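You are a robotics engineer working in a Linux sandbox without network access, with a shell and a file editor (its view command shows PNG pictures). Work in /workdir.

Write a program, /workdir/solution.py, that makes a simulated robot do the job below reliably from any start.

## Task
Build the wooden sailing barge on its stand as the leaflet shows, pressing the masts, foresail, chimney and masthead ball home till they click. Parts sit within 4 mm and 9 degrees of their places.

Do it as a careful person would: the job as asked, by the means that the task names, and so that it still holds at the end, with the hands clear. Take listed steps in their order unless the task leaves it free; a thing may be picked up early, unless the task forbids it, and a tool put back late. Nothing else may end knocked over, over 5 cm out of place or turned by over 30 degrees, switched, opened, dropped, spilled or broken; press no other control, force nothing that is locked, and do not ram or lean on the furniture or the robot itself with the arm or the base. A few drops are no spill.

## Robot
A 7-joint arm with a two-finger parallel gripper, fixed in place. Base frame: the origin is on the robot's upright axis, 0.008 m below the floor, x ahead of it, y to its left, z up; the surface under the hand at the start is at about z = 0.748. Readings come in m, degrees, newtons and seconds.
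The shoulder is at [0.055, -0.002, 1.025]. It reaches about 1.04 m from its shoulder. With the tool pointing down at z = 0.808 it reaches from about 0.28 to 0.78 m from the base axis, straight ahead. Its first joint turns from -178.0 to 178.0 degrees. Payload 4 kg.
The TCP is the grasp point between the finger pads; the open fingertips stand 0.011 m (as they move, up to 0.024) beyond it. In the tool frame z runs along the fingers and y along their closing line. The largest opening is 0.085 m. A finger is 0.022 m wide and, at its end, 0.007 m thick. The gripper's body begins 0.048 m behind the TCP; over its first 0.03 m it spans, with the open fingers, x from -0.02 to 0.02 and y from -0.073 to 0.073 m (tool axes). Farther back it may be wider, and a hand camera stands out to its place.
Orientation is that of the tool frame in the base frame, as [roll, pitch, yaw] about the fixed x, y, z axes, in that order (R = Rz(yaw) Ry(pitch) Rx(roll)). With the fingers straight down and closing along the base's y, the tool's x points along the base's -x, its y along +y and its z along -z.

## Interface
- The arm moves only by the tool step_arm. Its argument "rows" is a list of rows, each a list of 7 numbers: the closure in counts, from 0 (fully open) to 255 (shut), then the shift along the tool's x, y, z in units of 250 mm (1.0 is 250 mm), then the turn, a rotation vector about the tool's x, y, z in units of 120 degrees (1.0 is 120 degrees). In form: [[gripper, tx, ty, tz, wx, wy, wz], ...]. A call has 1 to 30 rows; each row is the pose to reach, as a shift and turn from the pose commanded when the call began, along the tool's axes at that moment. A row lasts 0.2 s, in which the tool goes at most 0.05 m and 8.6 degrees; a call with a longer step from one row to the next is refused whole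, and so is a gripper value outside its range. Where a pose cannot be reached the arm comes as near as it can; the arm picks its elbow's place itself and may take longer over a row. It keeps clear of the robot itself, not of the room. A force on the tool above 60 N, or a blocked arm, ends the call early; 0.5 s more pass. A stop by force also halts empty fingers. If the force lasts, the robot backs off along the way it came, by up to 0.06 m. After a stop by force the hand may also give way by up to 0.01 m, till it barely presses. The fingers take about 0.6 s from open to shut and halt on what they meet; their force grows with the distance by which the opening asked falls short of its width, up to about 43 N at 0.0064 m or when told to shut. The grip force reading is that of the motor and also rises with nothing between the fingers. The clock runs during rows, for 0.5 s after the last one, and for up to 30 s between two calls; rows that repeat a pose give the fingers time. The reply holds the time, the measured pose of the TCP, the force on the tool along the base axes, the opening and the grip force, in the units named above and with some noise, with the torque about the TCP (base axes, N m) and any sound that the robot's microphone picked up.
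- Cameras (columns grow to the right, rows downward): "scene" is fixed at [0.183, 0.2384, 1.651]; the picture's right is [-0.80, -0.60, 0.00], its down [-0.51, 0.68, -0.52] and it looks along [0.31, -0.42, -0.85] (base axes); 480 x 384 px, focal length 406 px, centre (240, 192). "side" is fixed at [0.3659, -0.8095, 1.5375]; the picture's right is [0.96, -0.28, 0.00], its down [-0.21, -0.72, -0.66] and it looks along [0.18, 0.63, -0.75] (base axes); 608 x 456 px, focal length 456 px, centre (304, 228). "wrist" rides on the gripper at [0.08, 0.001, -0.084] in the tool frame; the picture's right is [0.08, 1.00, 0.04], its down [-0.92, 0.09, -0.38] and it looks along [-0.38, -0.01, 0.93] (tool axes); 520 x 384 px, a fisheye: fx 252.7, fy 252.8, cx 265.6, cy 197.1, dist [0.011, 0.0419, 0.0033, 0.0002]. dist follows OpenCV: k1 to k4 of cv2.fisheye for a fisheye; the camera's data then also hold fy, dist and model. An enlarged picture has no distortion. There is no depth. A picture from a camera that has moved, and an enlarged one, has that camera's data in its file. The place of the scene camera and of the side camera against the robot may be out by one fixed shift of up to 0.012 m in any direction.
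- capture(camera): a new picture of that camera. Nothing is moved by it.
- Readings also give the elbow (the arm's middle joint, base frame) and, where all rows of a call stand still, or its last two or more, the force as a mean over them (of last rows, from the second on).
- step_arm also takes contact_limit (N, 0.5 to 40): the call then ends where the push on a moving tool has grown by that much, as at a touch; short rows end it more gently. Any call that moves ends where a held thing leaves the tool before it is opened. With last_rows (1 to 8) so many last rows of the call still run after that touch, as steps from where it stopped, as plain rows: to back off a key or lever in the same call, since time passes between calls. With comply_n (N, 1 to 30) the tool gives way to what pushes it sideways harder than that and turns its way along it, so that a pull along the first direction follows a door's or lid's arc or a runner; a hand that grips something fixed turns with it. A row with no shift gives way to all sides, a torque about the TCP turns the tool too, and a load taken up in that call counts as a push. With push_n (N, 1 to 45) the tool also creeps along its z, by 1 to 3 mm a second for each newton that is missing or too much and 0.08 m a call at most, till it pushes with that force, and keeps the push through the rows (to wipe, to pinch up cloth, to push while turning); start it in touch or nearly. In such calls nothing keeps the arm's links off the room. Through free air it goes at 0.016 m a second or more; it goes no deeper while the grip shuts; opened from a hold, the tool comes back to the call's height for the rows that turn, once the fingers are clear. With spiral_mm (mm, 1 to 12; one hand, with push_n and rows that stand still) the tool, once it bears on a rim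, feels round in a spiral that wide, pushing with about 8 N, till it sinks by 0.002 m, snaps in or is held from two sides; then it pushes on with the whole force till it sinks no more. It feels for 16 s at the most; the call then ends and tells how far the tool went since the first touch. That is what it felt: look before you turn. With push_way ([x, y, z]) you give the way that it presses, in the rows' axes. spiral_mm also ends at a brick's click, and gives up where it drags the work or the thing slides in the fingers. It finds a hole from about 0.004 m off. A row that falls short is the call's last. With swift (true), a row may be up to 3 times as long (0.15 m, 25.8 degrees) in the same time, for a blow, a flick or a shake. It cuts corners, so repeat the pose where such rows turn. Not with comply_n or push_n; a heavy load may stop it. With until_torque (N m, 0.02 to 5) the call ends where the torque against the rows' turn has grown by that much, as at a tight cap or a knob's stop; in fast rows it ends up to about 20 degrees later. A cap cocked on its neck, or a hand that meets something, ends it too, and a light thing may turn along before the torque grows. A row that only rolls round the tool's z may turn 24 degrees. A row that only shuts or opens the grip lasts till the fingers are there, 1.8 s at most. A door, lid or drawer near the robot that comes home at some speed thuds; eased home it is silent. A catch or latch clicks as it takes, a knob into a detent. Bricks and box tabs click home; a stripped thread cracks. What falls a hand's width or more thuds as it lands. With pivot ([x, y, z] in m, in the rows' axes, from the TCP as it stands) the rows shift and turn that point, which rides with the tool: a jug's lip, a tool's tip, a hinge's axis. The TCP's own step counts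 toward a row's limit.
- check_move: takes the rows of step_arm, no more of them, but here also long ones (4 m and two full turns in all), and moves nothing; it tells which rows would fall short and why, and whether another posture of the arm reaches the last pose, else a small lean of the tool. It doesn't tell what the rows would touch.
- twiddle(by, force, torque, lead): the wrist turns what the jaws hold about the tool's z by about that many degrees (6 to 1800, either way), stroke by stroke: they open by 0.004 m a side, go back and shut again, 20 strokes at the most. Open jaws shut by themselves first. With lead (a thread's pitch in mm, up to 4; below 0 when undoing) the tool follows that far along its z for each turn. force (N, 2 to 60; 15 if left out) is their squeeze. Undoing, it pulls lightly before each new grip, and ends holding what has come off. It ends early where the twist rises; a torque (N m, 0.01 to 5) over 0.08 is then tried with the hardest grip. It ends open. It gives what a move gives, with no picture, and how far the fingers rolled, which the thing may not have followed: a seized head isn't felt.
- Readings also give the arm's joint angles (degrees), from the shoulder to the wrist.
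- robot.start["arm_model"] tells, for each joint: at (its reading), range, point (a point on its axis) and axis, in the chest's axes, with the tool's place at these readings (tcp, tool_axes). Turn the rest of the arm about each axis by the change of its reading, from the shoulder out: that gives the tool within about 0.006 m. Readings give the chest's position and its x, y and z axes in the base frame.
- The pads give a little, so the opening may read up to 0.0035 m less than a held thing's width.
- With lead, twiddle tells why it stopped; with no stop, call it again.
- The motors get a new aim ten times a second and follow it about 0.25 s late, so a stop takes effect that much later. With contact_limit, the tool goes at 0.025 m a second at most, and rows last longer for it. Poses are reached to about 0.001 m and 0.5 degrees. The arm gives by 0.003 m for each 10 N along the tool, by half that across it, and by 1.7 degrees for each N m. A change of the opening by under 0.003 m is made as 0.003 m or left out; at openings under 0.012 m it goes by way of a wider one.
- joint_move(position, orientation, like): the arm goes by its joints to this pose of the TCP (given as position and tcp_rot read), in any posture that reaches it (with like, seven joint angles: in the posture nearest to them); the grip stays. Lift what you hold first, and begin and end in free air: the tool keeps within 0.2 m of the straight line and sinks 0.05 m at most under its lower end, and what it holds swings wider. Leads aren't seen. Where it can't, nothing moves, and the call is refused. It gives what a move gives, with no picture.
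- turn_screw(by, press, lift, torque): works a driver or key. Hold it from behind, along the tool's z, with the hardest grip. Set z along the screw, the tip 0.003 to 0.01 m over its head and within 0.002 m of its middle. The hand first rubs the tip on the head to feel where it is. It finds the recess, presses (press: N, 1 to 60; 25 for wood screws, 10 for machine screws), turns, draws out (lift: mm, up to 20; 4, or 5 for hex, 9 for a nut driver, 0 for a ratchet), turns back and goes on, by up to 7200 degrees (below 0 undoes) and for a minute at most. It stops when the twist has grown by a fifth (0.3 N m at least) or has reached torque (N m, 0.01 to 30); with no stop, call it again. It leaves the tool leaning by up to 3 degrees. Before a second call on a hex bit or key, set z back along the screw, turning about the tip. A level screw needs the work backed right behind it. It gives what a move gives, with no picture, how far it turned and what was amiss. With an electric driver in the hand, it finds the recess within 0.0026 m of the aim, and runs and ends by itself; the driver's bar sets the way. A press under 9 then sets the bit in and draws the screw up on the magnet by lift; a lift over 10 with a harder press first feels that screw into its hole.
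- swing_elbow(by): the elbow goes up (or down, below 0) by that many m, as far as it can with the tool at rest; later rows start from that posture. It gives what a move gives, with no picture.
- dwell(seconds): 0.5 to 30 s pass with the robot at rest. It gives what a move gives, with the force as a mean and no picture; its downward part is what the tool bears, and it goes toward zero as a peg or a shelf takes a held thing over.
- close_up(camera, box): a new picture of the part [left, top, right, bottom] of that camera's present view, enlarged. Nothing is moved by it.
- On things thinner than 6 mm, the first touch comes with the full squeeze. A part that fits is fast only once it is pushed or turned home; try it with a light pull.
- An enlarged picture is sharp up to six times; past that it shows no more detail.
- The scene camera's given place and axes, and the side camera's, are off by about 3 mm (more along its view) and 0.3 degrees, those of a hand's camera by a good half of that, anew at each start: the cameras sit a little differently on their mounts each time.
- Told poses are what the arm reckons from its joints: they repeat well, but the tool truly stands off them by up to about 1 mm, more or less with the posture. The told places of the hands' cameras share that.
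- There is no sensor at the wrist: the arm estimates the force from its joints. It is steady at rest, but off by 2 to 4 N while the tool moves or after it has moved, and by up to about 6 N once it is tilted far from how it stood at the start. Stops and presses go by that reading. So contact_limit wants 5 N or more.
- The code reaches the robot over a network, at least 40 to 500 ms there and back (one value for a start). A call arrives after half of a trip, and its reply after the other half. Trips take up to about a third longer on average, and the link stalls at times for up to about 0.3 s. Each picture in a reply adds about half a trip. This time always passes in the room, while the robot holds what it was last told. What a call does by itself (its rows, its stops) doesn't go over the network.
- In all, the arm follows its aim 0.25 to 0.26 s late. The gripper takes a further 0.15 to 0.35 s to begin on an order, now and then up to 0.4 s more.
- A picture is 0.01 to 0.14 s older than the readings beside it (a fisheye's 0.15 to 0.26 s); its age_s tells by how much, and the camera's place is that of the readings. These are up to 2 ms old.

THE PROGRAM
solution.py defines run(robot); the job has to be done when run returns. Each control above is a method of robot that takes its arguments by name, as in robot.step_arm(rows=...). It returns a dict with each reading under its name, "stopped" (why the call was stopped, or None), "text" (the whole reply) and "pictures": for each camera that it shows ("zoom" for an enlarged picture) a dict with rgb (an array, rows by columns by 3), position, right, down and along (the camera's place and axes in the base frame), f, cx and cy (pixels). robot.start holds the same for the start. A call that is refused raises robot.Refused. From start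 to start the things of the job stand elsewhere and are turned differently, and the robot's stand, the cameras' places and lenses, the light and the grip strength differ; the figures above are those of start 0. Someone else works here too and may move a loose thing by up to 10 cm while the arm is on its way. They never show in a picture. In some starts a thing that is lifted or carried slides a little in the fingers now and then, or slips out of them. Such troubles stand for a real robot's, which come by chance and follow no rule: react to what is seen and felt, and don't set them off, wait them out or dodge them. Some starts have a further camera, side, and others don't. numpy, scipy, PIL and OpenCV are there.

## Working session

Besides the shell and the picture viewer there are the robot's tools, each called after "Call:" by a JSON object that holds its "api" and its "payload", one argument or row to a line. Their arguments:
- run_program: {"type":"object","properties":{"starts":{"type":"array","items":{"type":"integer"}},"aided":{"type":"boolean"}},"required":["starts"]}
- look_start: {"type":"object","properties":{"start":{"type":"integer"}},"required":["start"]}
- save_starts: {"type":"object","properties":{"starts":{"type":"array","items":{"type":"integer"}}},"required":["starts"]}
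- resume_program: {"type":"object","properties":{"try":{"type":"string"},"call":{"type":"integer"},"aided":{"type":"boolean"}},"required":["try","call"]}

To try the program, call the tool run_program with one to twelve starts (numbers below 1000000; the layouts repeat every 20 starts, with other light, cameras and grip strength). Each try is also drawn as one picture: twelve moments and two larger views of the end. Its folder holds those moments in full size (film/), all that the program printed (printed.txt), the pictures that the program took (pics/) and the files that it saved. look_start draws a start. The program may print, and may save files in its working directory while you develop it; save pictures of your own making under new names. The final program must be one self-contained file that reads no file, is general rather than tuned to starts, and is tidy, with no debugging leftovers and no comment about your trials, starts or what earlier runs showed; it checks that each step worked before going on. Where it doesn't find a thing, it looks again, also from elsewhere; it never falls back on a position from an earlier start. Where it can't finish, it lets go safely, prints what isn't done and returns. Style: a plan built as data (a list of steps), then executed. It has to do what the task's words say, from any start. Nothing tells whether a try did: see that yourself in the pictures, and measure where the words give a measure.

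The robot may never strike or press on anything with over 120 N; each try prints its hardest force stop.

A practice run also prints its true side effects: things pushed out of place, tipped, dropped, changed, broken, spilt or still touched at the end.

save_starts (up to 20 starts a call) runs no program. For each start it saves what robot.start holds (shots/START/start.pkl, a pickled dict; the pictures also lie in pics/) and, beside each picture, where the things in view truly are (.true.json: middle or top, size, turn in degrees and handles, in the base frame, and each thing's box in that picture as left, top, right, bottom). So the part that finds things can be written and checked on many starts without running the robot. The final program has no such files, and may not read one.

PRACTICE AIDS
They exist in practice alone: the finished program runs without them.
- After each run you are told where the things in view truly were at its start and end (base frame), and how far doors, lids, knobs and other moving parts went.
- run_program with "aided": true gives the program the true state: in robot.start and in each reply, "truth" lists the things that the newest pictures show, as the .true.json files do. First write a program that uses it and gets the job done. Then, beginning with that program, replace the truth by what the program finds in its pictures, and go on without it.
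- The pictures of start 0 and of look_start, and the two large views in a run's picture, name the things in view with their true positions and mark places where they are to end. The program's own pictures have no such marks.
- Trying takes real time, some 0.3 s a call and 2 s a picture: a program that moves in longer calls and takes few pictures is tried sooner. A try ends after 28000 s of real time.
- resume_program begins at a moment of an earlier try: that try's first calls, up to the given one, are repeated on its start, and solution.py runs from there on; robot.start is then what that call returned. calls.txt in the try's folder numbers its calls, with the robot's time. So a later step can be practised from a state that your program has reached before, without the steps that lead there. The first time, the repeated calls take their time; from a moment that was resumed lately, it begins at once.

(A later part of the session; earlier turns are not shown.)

View /workdir/pics/a.png

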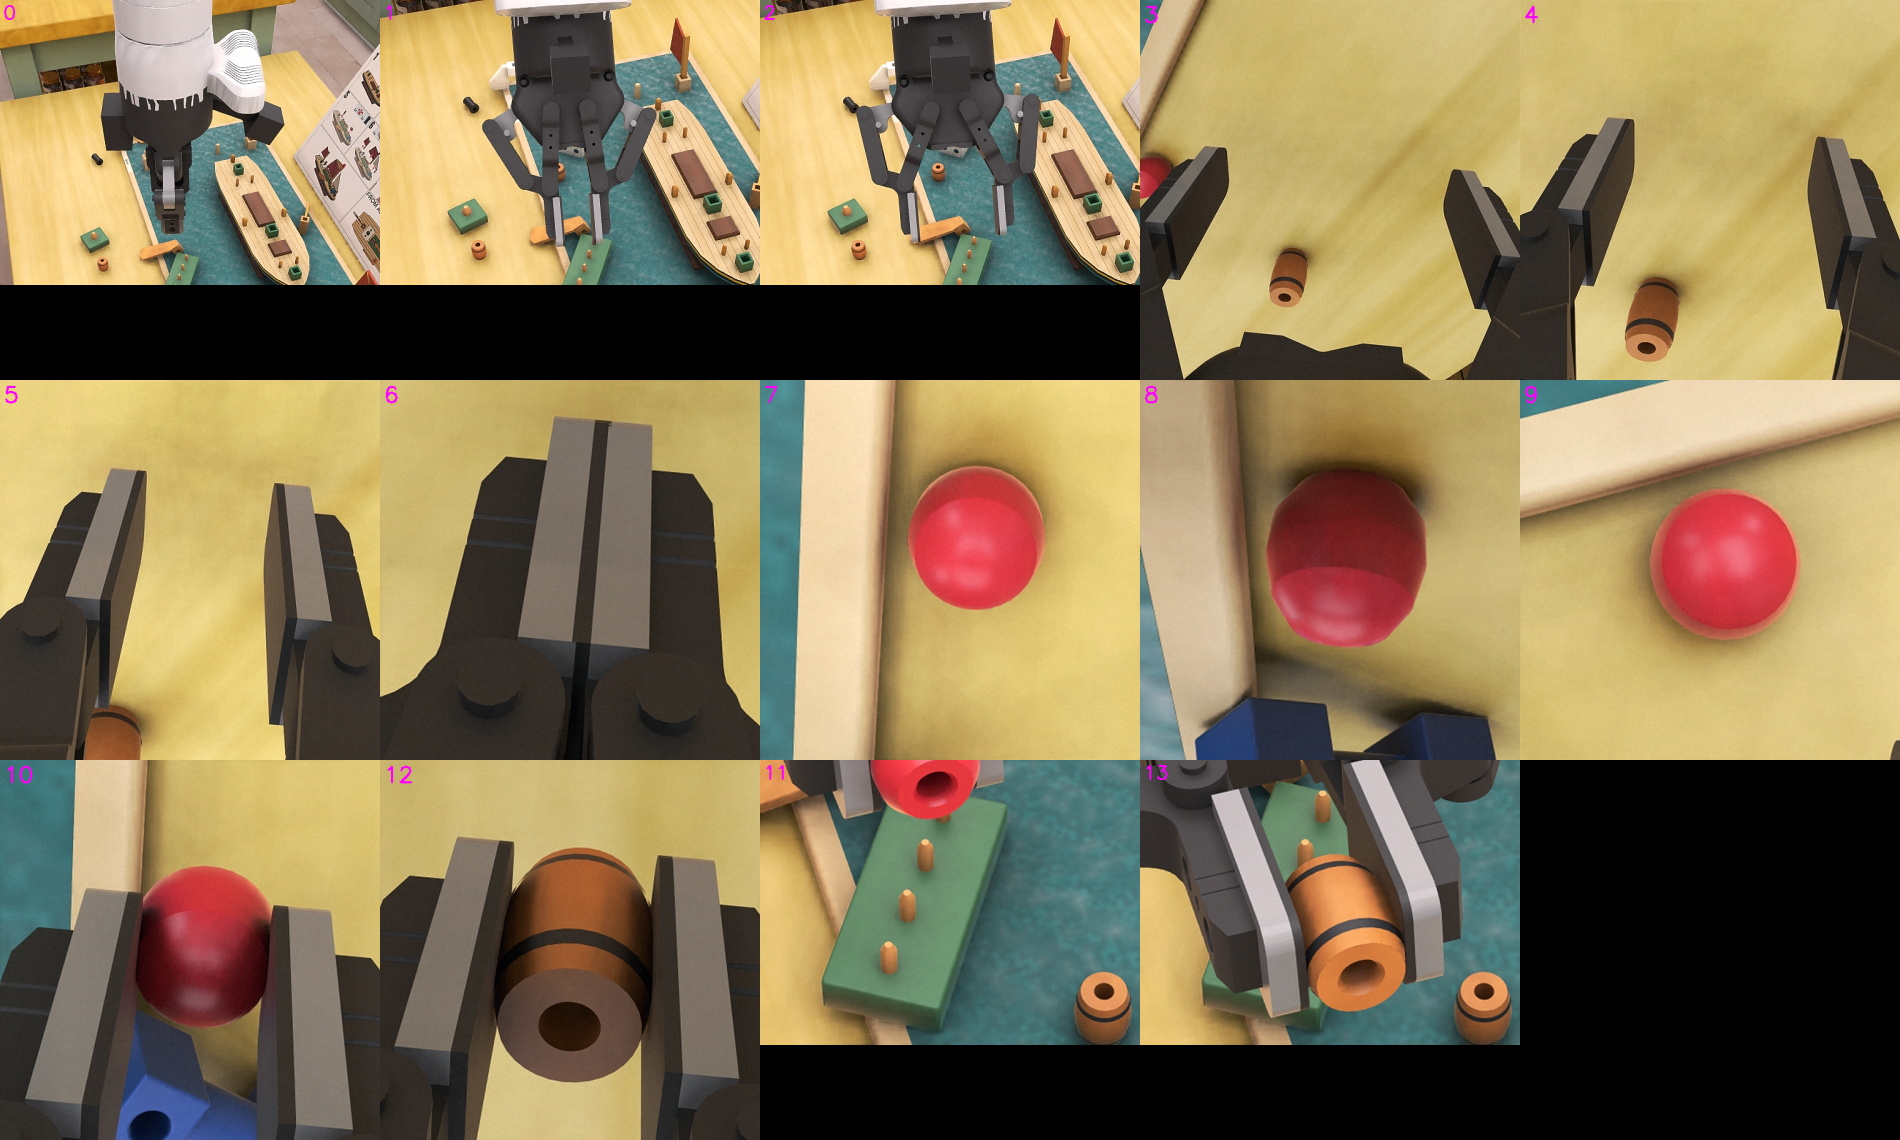

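```bash
cd /workdir && ls -la . src dev runs && cat src/a_geometry.py
```

```text
.:
total 48
drwxr-xr-x  8 agent agent 4096 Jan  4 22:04 .
drwxr-xr-x 22 root  root  4096 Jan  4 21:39 ..
drwxr-xr-x  2 agent agent 4096 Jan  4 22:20 dev
drwxr-xr-x  2 agent agent 4096 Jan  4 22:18 pics
drwxr-xr-x 13 agent agent 4096 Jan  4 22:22 runs
drwxr-xr-x 42 agent agent 4096 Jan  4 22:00 shots
-rw-r--r--  1 agent agent 5933 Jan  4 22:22 solution.py
drwxr-xr-x  2 agent agent 4096 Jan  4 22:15 src
drwxr-xr-x  3 agent agent 4096 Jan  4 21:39 start0
-rw-r--r--  1 agent agent  866 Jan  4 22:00 stats0.py

dev:
total 116
drwxr-xr-x 2 agent agent 4096 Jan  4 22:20 .
drwxr-xr-x 8 agent agent 4096 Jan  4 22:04 ..
-rw-r--r-- 1 agent agent 1310 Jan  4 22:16 cal.pkl
-rw-r--r-- 1 agent agent 3742 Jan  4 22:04 collect_base.py
-rw-r--r-- 1 agent agent 1306 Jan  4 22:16 fit_hull.py
-rw-r--r-- 1 agent agent 2621 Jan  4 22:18 fit_parts.py
-rw-r--r-- 1 agent agent  861 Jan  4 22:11 mont.py
-rw-r--r-- 1 agent agent 1404 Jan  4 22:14 ortho.py
-rw-r--r-- 1 agent agent  129 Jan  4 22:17 par_barrel.json
-rw-r--r-- 1 agent agent  769 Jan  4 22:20 par_board.json
-rw-r--r-- 1 agent agent   74 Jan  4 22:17 par_buoy.json
-rw-r--r-- 1 agent agent  307 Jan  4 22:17 par_cabin.json
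-rw-r--r-- 1 agent agent  127 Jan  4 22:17 par_chimney.json
-rw-r--r-- 1 agent agent  202 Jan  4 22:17 par_fore.json
-rw-r--r-- 1 agent agent 1181 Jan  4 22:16 par_hull.json
-rw-r--r-- 1 agent agent  413 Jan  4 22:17 par_lee.json
-rw-r--r-- 1 agent agent  206 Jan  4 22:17 par_longh.json
-rw-r--r-- 1 agent agent  457 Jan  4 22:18 par_mainm.json
-rw-r--r-- 1 agent agent  310 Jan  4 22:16 par_rudder.json
-rw-r--r-- 1 agent agent  178 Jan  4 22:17 par_shorth.json
-rw-r--r-- 1 agent agent  200 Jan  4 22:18 par_smallm.json
-rw-r--r-- 1 agent agent  203 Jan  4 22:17 par_topsail.json
-rw-r--r-- 1 agent agent  203 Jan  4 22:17 par_windlass.json
-rw-r--r-- 1 agent agent 8106 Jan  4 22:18 pm.py
-rw-r--r-- 1 agent agent 1467 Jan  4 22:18 poses.pkl
-rw-r--r-- 1 agent agent 9540 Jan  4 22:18 poses_all.pkl

runs:
total 52
drwxr-xr-x 13 agent agent 4096 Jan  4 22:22 .
drwxr-xr-x  8 agent agent 4096 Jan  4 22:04 ..
drwxr-xr-x  3 agent agent 4096 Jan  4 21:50 002_start1
drwxr-xr-x  4 agent agent 4096 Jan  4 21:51 003_start0
drwxr-xr-x  4 agent agent 4096 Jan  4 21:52 004_start0
drwxr-xr-x  4 agent agent 4096 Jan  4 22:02 006_start0
drwxr-xr-x  4 agent agent 4096 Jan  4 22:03 007_start0
drwxr-xr-x  4 agent agent 4096 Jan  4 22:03 007_start1
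drwxr-xr-x  4 agent agent 4096 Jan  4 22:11 008_start0
drwxr-xr-x  4 agent agent 4096 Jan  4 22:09 008_start1
drwxr-xr-x  4 agent agent 4096 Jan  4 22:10 008_start2
drwxr-xr-x  4 agent agent 4096 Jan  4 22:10 008_start8
drwxr-xr-x  4 agent agent 4096 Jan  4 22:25 009_start0

src:
total 28
drwxr-xr-x 2 agent agent 4096 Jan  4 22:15 .
drwxr-xr-x 8 agent agent 4096 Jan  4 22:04 ..
-rw-r--r-- 1 agent agent 8531 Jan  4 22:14 a_geometry.py
-rw-r--r-- 1 agent agent 7428 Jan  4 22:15 c_vision.py
"""Builds the wooden sailing barge on its stand, in the order of the leaflet.

Every piece has a small edge model that is fitted to the hand camera's pictures.
Lengths are in millimetres and angles in degrees; poses are 4 x 4 matrices in the base frame.
"""
import itertools
from collections import namedtuple

import cv2
import numpy as np
from scipy.spatial import ConvexHull, cKDTree
from scipy.spatial.transform import Rotation

# ---------------------------------------------------------------- poses

X, Y, Z = np.eye(3)


def unit(v):
    v = np.asarray(v, float)
    return v / np.maximum(np.linalg.norm(v, axis=-1, keepdims=True), 1e-9)


def turn(axis, degrees):
    return cv2.Rodrigues(unit(axis) * np.radians(degrees))[0]


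def turn_vector(rotation):
    return Rotation.from_matrix(rotation).as_rotvec(degrees=True)


def angle(a, b):
    return np.degrees(np.arccos(np.clip(unit(a) @ unit(b), -1, 1)))


def turn_onto(a, b):
    axis = np.cross(a, b)
    if np.linalg.norm(axis) < 1e-9:
        axis = np.cross(a, X if abs(unit(a)[0]) < 0.9 else Y)
    return turn(axis, angle(a, b))


def pose(position=(0, 0, 0), rotation=np.eye(3)):
    T = np.eye(4)
    T[:3, :3], T[:3, 3] = rotation, position
    return T


def inverse(T):
    return pose(-T[:3, :3].T @ T[:3, 3], T[:3, :3].T)


def apply(T, points):
    return np.asarray(points, float) @ T[:3, :3].T + T[:3, 3]


def shifted(T, shift):
    return pose(T[:3, 3] + shift, T[:3, :3])


def turned_about(T, point, rotation):
    return pose(point + rotation @ (T[:3, 3] - point), rotation @ T[:3, :3])


# ---------------------------------------------------------------- shapes

Piece = namedtuple("Piece", "rings colour kind")


def oblong(x0, x1, y0, y1):
    return np.array([(x0, y0), (x1, y0), (x1, y1), (x0, y1)], float)


def square(side, x=0.0, y=0.0):
    return oblong(-side / 2, side / 2, -side / 2, side / 2) + (x, y)


def circle(diameter, x=0.0, y=0.0, sides=20):
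    a = np.arange(sides) * 2 * np.pi / sides
    return np.c_[np.cos(a), np.sin(a)] * diameter / 2 + (x, y)


def at_height(outline, z):
    return np.c_[outline, np.full(len(outline), float(z))]


def stack(colour, *levels, kind="solid"):
    """A convex solid through outlines at rising heights."""
    return Piece(np.array([at_height(outline, z) for outline, z in levels]), colour, kind)


def prism(colour, outline, z0, z1):
    return stack(colour, (outline, z0), (outline, z1))


def plate(colour, outline, y0, y1):
    """An upright plate with a convex outline in x and z."""
    return Piece(np.array([[(x, y, z) for x, z in outline] for y in (y0, y1)], float), colour, "solid")


def peg(shape, width, tip, x, y, z0, z1, taper):
    return stack("wood", (shape(width, x, y), z0), (shape(width, x, y), z1 - taper), (shape(tip, x, y), z1))


def mouth(outline, z):
    """The rim of a hole in a level face."""
    return Piece(at_height(outline, z)[None], None, "mark")


def porthole(diameter, x, y, z):
    return Piece(at_height(circle(diameter, x, z), y)[None][..., [0, 2, 1]], None, "mark")


def piece_faces(piece):
    """Outward normals of a piece's side faces (band, side, 3) and of its two ends."""
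    rings = piece.rings
    ahead = np.roll(rings, -1, axis=1)
    sides = unit(np.cross(ahead[1:] - rings[:-1], rings[1:] - ahead[:-1]))
    end = unit(np.cross(rings[0], ahead[0]).sum(0))
    if piece.kind == "solid" and end @ (rings[-1].mean(0) - rings[0].mean(0)) < 0:
        sides, end = -sides, -end
    return sides, end


def piece_edges(piece):
    """Rows of start, end and the normals of the two faces that meet in an edge."""
    rings = piece.rings
    ahead = np.roll(rings, -1, axis=1)
    sides, end = piece_faces(piece)
    cap = np.broadcast_to(end, rings[:1].shape)
    if piece.kind == "mark":
        return np.stack([rings, ahead, cap, -cap], 2).reshape(-1, 4, 3)
    bands = np.concatenate([-cap, sides, cap] if piece.kind == "solid" else [sides[-1:], sides, sides[-1:]])
    around = np.stack([rings, ahead, bands[:-1], bands[1:]], 2)
    along = np.stack([rings[:-1], rings[1:], sides, np.roll(sides, 1, axis=1)], 2)
    return np.concatenate([around, along]).reshape(-1, 4, 3)


def piece_skin(piece, spacing):
    """Points spread over a piece's surface, with their normals."""
    rings = piece.rings
    ahead = np.roll(rings, -1, axis=1)
    sides, end = piece_faces(piece)
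    corners = [np.stack([rings[:-1], ahead[:-1], ahead[1:]], 2), np.stack([rings[:-1], ahead[1:], rings[1:]], 2)]
    normals = [sides, sides]
    for k, sign in ((0, -1), (-1, 1)) if piece.kind == "solid" else ():
        corners.append(np.stack([rings[k], ahead[k], np.broadcast_to(rings[k].mean(0), rings[k].shape)], 1)[None])
        normals.append(np.broadcast_to(sign * end, rings[:1].shape))
    corners, normals = np.concatenate(corners).reshape(-1, 3, 3), np.concatenate(normals).reshape(-1, 3)
    legs = corners[:, 1:] - corners[:, :1]
    area = np.cumsum(np.linalg.norm(np.cross(legs[:, 0], legs[:, 1]), axis=1) / 2)
    count = np.arange(int(area[-1] / spacing ** 2) + 1)
    face = np.searchsorted(area, (count + 0.5) / len(count) * area[-1])
    share = (0.5 + count[:, None] * (0.7548777, 0.5698403)) % 1
    share = np.where(share.sum(1, keepdims=True) > 1, 1 - share, share)
    return corners[face, 0] + np.einsum("nk,nkj->nj", share, legs[face]), normals[face]


class Shape:
    """A rigid thing made of pieces: its edges for fitting and its skin for colours and collisions."""

    def __init__(self, pieces, scale=1.0, spacing=1.0):
        self.pieces = [p._replace(rings=p.rings * scale) for p in pieces]
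        self.edges = np.concatenate([piece_edges(p) for p in self.pieces])
        start, end, first, second = self.edges.transpose(1, 0, 2)
        count = np.maximum(1, np.round(np.linalg.norm(end - start, axis=1) / spacing)).astype(int)
        self.edge_of = np.repeat(np.arange(len(count)), count)
        self.share = np.concatenate([(np.arange(n) + 0.5) / n for n in count])[:, None]
        self.dots = start[self.edge_of] + self.share * (end - start)[self.edge_of]
        self.tangents = unit(end - start)[self.edge_of]
        self.lengths = (np.linalg.norm(end - start, axis=1) / count)[self.edge_of]
        self.sharp = (first * second).sum(1) < np.cos(np.radians(35))
        bodies = [p for p in self.pieces if p.kind != "mark"]
        self.solids = [p.rings.reshape(-1, 3) for p in bodies]
        self.walls = [np.unique(ConvexHull(p.rings.reshape(-1, 3)).equations.round(4), axis=0)
                      for p in bodies if p.kind == "solid"]
        self.corners = np.concatenate(self.solids)
        self.middle = (self.corners.min(0) + self.corners.max(0)) / 2
        self.radius = np.linalg.norm(self.corners - self.middle, axis=1).max()
        skins = [piece_skin(p, 2.0 * spacing) for p in bodies]
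        skin, normals = (np.concatenate(a) for a in zip(*skins))
        colours = np.concatenate([[p.colour] * len(s[0]) for p, s in zip(bodies, skins)])
        outside = ~self.contains(skin + 0.3 * normals)
        self.skin, self.normals, self.colours = skin[outside], normals[outside], colours[outside]

    def contains(self, points, margin=0.0):
        inside = np.zeros(len(points), bool)
        for walls in self.walls:
            inside |= (points @ walls[:, :3].T + walls[:, 3]).max(1) < margin
        return inside

    def hides(self, points, eye, margin=-0.15):
        """Which of the points this shape hides from the eye; all in the shape's own frame."""
        hidden = np.zeros(len(points), bool)
        for walls in self.walls:
            here = walls[:, :3] @ points.T + walls[:, 3:] - margin
            rate = (walls[:, :3] @ eye + walls[:, 3] - margin)[:, None] - here + 1e-9
            crossing = -here / rate
            hidden |= np.where(rate < 0, crossing, 0).max(0, initial=0) < np.where(rate > 0, crossing, 1).min(0)
        return hidden

    def visible_dots(self, eye, most=400):
        """Indices of edge dots that show from the eye, evenly spread along the edges."""
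        sight = unit(eye - self.edges[:, 0])
        first, second = (self.edges[:, 2] * sight).sum(1), (self.edges[:, 3] * sight).sum(1)
        outline = (first > 0) != (second > 0)
        index = np.flatnonzero((outline | (self.sharp & (np.minimum(first, second) > 0.08)))[self.edge_of])
        run = np.cumsum(self.lengths[index])
        index = index[np.unique(np.searchsorted(run, (np.arange(most) + 0.5) / most * run[-1]))]
        return index[~self.hides(self.dots[index], eye)]
```

```bash
cd /workdir && cat src/c_vision.py && cat dev/collect_base.py
```

```text
# ---------------------------------------------------------------- pictures and edge fitting

Match = namedtuple("Match", "index normal offset strength rising miss")


class View:
    """An undistorted picture, with the camera's pose and the tool's pose when it was taken."""

    def __init__(self, picture, tool, mount=np.eye(4)):
        axes = np.array([picture["right"], picture["down"], picture["along"]], float).T
        self.told = pose(np.array(picture["position"]) * 1000, Rotation.from_matrix(axes).as_matrix())
        self.tool = tool
        self.remount(mount)
        self.f = picture["f"]
        self.centre = np.array([picture["cx"], picture["cy"]]) - 0.5
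        self.rgb = np.asarray(picture["rgb"])
        self.size = np.array(self.rgb.shape[1::-1])
        self.smooth = cv2.GaussianBlur(self.rgb.astype(np.float32), (0, 0), 1.0)
        self.covered = np.zeros(self.rgb.shape[:2], np.uint8)

    def remount(self, mount):
        """Corrects the camera's told pose by a small motion in the tool's frame."""
        self.camera = self.tool @ mount @ inverse(self.tool) @ self.told
        self.eye = self.camera[:3, 3]

    def project(self, points):
        local = (points - self.eye) @ self.camera[:3, :3]
        return local[..., :2] / np.maximum(local[..., 2:], 5.0) * self.f + self.centre

    def rays(self, pixels):
        flat = (np.asarray(pixels, float) - self.centre) / self.f
        return unit(np.concatenate([flat, np.ones_like(flat[..., :1])], -1) @ self.camera[:3, :3].T)

    def on_level(self, pixels, z):
        rays = self.rays(pixels)
        return self.eye + rays * (z - self.eye[2]) / np.minimum(rays[..., 2:], -0.02)

    def zoom_at(self, point):
        """Pixels per millimetre at a point."""
        return self.f / max((point - self.eye) @ self.camera[:3, 2], 5.0)

    def shows(self, pixels, border=4):
        inside = ((pixels > border) & (pixels < self.size - 1 - border)).all(-1)
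        return inside & (self.pick(self.covered, pixels) == 0)

    def pick(self, image, pixels):
        at = np.clip(np.rint(pixels).astype(int), 0, self.size - 1)
        return image[at[..., 1], at[..., 0]]

    def paint(self, mask, solids, grow=0):
        for corners in solids:
            outline = cv2.convexHull(np.rint(self.project(corners)).astype(np.int32))
            cv2.fillConvexPoly(mask, outline, 1)
            if grow:
                cv2.polylines(mask, [outline], True, 1, 2 * int(grow) + 1)
        return mask


def match_edges(shape, T, view, reach, most=400, blockers=()):
    """Looks across each visible model edge, up to reach mm, for the likeliest edge in the picture."""
    index = shape.visible_dots(apply(inverse(T), view.eye), most)
    points = apply(T, shape.dots[index])
    keep = view.shows(view.project(points))
    for other, at in blockers:
        keep[keep] = ~other.hides(apply(inverse(at), points[keep]), apply(inverse(at), view.eye))
    index, points = index[keep], points[keep]
    if len(index) < 5:
        return None
    pixels = view.project(points)
    along = unit(view.project(points + 0.1 * shape.tangents[index] @ T[:3, :3].T) - pixels)
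    normal = along[:, ::-1] * (1, -1)
    span = int(np.clip(reach * view.zoom_at(points.mean(0)), 3, 40))
    steps = np.arange(-span - 2, span + 3)
    grid = (pixels[:, None, None] + steps[:, None] * normal[:, None, None]
            + np.array([-2, 0, 2])[:, None, None] * along[:, None, None]).astype(np.float32)
    strips = cv2.remap(view.smooth, grid.reshape(len(index), -1, 2), None, cv2.INTER_LINEAR,
                       borderMode=cv2.BORDER_REPLICATE).reshape(len(index), 3, -1, 3)
    profile = strips.mean(1)
    change = (profile[:, 2:] - profile[:, :-2]) / 2
    across = np.linalg.norm(change, axis=2)
    aslant = np.linalg.norm(strips[:, 2, 2:-2] - strips[:, 0, 2:-2], axis=2) / 4
    middle = across[:, 1:-1]
    peak = (middle >= across[:, :-2]) & (middle >= across[:, 2:]) & (aslant < 0.45 * middle + 0.3)
    merit = np.where(peak, middle / (middle + 6.0), 0) * np.exp(-0.8 * (steps[2:-2] / span) ** 2)
    rows, best = np.arange(len(index)), merit.argmax(1)
    before, top, after = (across[rows, best + k] for k in range(3))
    miss = best - span + np.clip((before - after) / (2 * (before - 2 * top + after) - 1e-6), -0.5, 0.5)
    strength = np.where(peak[rows, best] & view.shows(pixels + miss[:, None] * normal), top, 0)
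    return Match(index, normal, (pixels * normal).sum(1) + miss, strength,
                 np.sign(change[rows, best].sum(1)), miss)


def edge_errors(shape, T, view, match):
    """The matched dots, their distances from their picture edges, and how those grow as the dots move."""
    points = apply(T, shape.dots[match.index])
    local = (points - view.eye) @ view.camera[:3, :3]
    flat = local[:, :2] / local[:, 2:]
    error = ((flat * view.f + view.centre) * match.normal).sum(1) - match.offset
    slope = np.c_[match.normal, -(flat * match.normal).sum(1)] * view.f / local[:, 2:]
    return points, error, slope @ view.camera[:3, :3].T


def edge_weights(match, error, tolerance):
    return match.strength ** 2 / (match.strength ** 2 + 6.0) / (1 + (error / tolerance) ** 2) ** 2


def trust(shift, tilt, axes=np.eye(3)):
    """How firmly a pose is known beforehand: spreads in mm and degrees along and about the given axes."""
    weight = np.zeros((6, 6))
    weight[:3, :3] = axes / np.square(np.broadcast_to(shift, 3)) @ axes.T
    weight[3:, 3:] = axes / np.square(np.radians(np.broadcast_to(tilt, 3))) @ axes.T
    return weight


def fit_pose(shape, T, views, prior, reaches=(3.0, 1.5, 0.8), anchor=None, pivot=None, most=300, blockers=()):
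    """Moves a shape till its edges lie on those of the pictures; the prior ties it to the anchor pose."""
    anchor = T if anchor is None else anchor
    pivot = shape.middle if pivot is None else pivot
    for reach in reaches:
        matches = [(view, match_edges(shape, T, view, reach, most, blockers)) for view in views]
        for narrowing in (1.0, 0.6, 0.35):
            centre = apply(T, pivot)
            away = np.r_[centre - apply(anchor, pivot), cv2.Rodrigues(T[:3, :3] @ anchor[:3, :3].T)[0].ravel()]
            matrix, pull = prior.copy(), prior @ away
            for view, match in matches:
                if match is not None:
                    points, error, slope = edge_errors(shape, T, view, match)
                    tolerance = max(1.2, reach * narrowing * view.zoom_at(centre))
                    weight = edge_weights(match, error, tolerance) * min(1, 60 / len(error)) / tolerance
                    rows = np.c_[slope, np.cross(points - centre, slope)]
                    matrix += rows.T * weight @ rows
                    pull += rows.T @ (weight * error)
            step = -np.linalg.solve(matrix, pull)
            T = shifted(turned_about(T, centre, cv2.Rodrigues(step[3:])[0]), step[:3])
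    return T


def edge_support(shape, T, views, blockers=()):
    """The share of a shape's visible edges that the pictures bear out."""
    found = []
    for view in views:
        match = match_edges(shape, T, view, 0.6, 300, blockers)
        if match is not None:
            tolerance = max(1.3, 0.45 * view.zoom_at(apply(T, shape.middle)))
            found.append(match.strength ** 2 / (match.strength ** 2 + 3.0) * np.exp(-(match.miss / tolerance) ** 4))
    return float(np.concatenate(found).mean()) if found else 0.0


import numpy as np, pickle, time
from scipy.spatial.transform import Rotation as Rot
def unit(v): v=np.asarray(v,float); return v/np.linalg.norm(v)
def ik(p,R):
    W=p-309.5*R[:,2]; phi=np.arctan2(W[1],W[0]-60); r=np.hypot(W[0]-60,W[1]); h=W[2]-1025
    c=(r*r+h*h-420.8**2-314.3**2)/(2*420.8*314.3)
    if c>0.96 or c<-0.78: return None
    j4=np.arccos(c); j2=np.arctan2(r,h)-np.arctan2(314.3*np.sin(j4),420.8+314.3*c)
    f=np.array([np.sin(j2+j4)*np.cos(phi),np.sin(j2+j4)*np.sin(phi),np.cos(j2+j4)])
    n=np.array([-np.sin(phi),np.cos(phi),0]); a=unit(np.cross(f,R[:,2]))
    ang=lambda u,v,ax: np.arctan2(np.cross(u,v)@ax,u@v)
    q=np.degrees([phi,j2,0,j4,ang(n,a,-f),np.arccos(f@R[:,2]),ang(a,-R[:,1],-R[:,2])])
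    if abs(q[5])>112 or abs(q[6])>170: return None
    return q
class C:
    def __init__(s,robot):
        s.robot=robot; s.r=robot.start; s.p,s.R=s.pose(); s.g=0
        w=s.w=robot.start['pictures']['wrist']
        s.cp=s.R.T@(np.array(w['position'])*1000-s.p); s.cR=s.R.T@np.array([w['right'],w['down'],w['along']]).T
        s.data=[]; s.log=open('log.txt','w')
    def pose(s): return np.array(s.r['position'])*1000,Rot.from_euler('xyz',s.r['tcp_rot'],degrees=True).as_matrix()
    def jm(s,p,R):
        q=ik(p,R)
        if q is None: return False
        try: s.r=s.robot.joint_move(position=[float(x) for x in p/1000],orientation=[float(x) for x in Rot.from_matrix(R).as_euler('xyz',degrees=True)],like=[float(x) for x in q])
        except s.robot.Refused as e:
            print('refused',e,q.round(),file=s.log); return False
        print('jm',s.r['t'],q.round(),s.r['joint angles'],s.r['stopped'],file=s.log,flush=True)
        s.p,s.R=p,R
        return True
    def go(s,p,R=None,g=None,step=40,**kw):
        if R is None: R=s.R
        if g is not None: s.g=g
        p=np.array(p,float)
        d=s.R.T@(p-s.p); w=Rot.from_matrix(s.R.T@R).as_rotvec(degrees=True)
        n=int(max(np.linalg.norm(d)/step,np.linalg.norm(w)/8))+1
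        s.r=s.robot.step_arm(rows=[[float(x) for x in [s.g,*(d*k/n/250),*(w*k/n/120)]] for k in range(1,n+1)],**kw)
        s.p,s.R=p,R
        print('go',p.round(1),kw,(s.pose()[0]-p).round(1),s.r['text'].replace('\n',' | '),file=s.log,flush=True)
        if s.r['stopped']: s.p,s.R=s.pose()
        return s.r
    def shoot(s,tag,pt,half):
        p,R=s.pose(); c=(R@s.cR).T@(pt-p-R@s.cp); w=s.w
        h=half/c[2]; xy=c[:2]/c[2]+h*np.array([[-1,0],[1,0],[0,-1],[0,1]])
        r=np.linalg.norm(xy,axis=1); th=np.arctan(r); k=w['dist']
        uv=xy*((th*(1+k[0]*th**2+k[1]*th**4+k[2]*th**6))/r)[:,None]*w['f']+[w['cx'],w['cy']]
        box=[float(x) for x in (*np.maximum(uv.min(0),0),*np.minimum(uv.max(0),[520,384]))]
        z=s.robot.close_up(camera='wrist',box=box)
        d=dict(z['pictures']['zoom']); d.update(tag=tag,pt=pt,tp=p,tR=R,truth=z.get('truth'),opening=s.r['opening']); s.data.append(d)
        print(tag,np.round(box),d['f'],d['cx'],d['cy'],file=s.log,flush=True)
    def view(s,pt,az,off,dist):
        # camera stands in direction az from pt, off degrees from vertical
        for tilt in (max(0,off-30),max(0,off-40),max(0,off-15)):
            R=(Rot.from_euler('z',az,degrees=True)*Rot.from_euler('y',tilt,degrees=True)*Rot.from_euler('x',180,degrees=True)).as_matrix()
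            cam=pt+dist*Rot.from_euler('yz',[off,az],degrees=True).apply([0,0,1])
            p=cam-R@s.cp
            if ik(p,R) is not None: return p,R
        for tilt in (-off-10,-off,-off+10):
            R=(Rot.from_euler('z',az+180,degrees=True)*Rot.from_euler('y',tilt,degrees=True)*Rot.from_euler('x',180,degrees=True)).as_matrix()
            p=cam-R@s.cp
            if ik(p,R) is not None: return p,R
    def save(s): pickle.dump(s.data,open('data.pkl','wb'))
```

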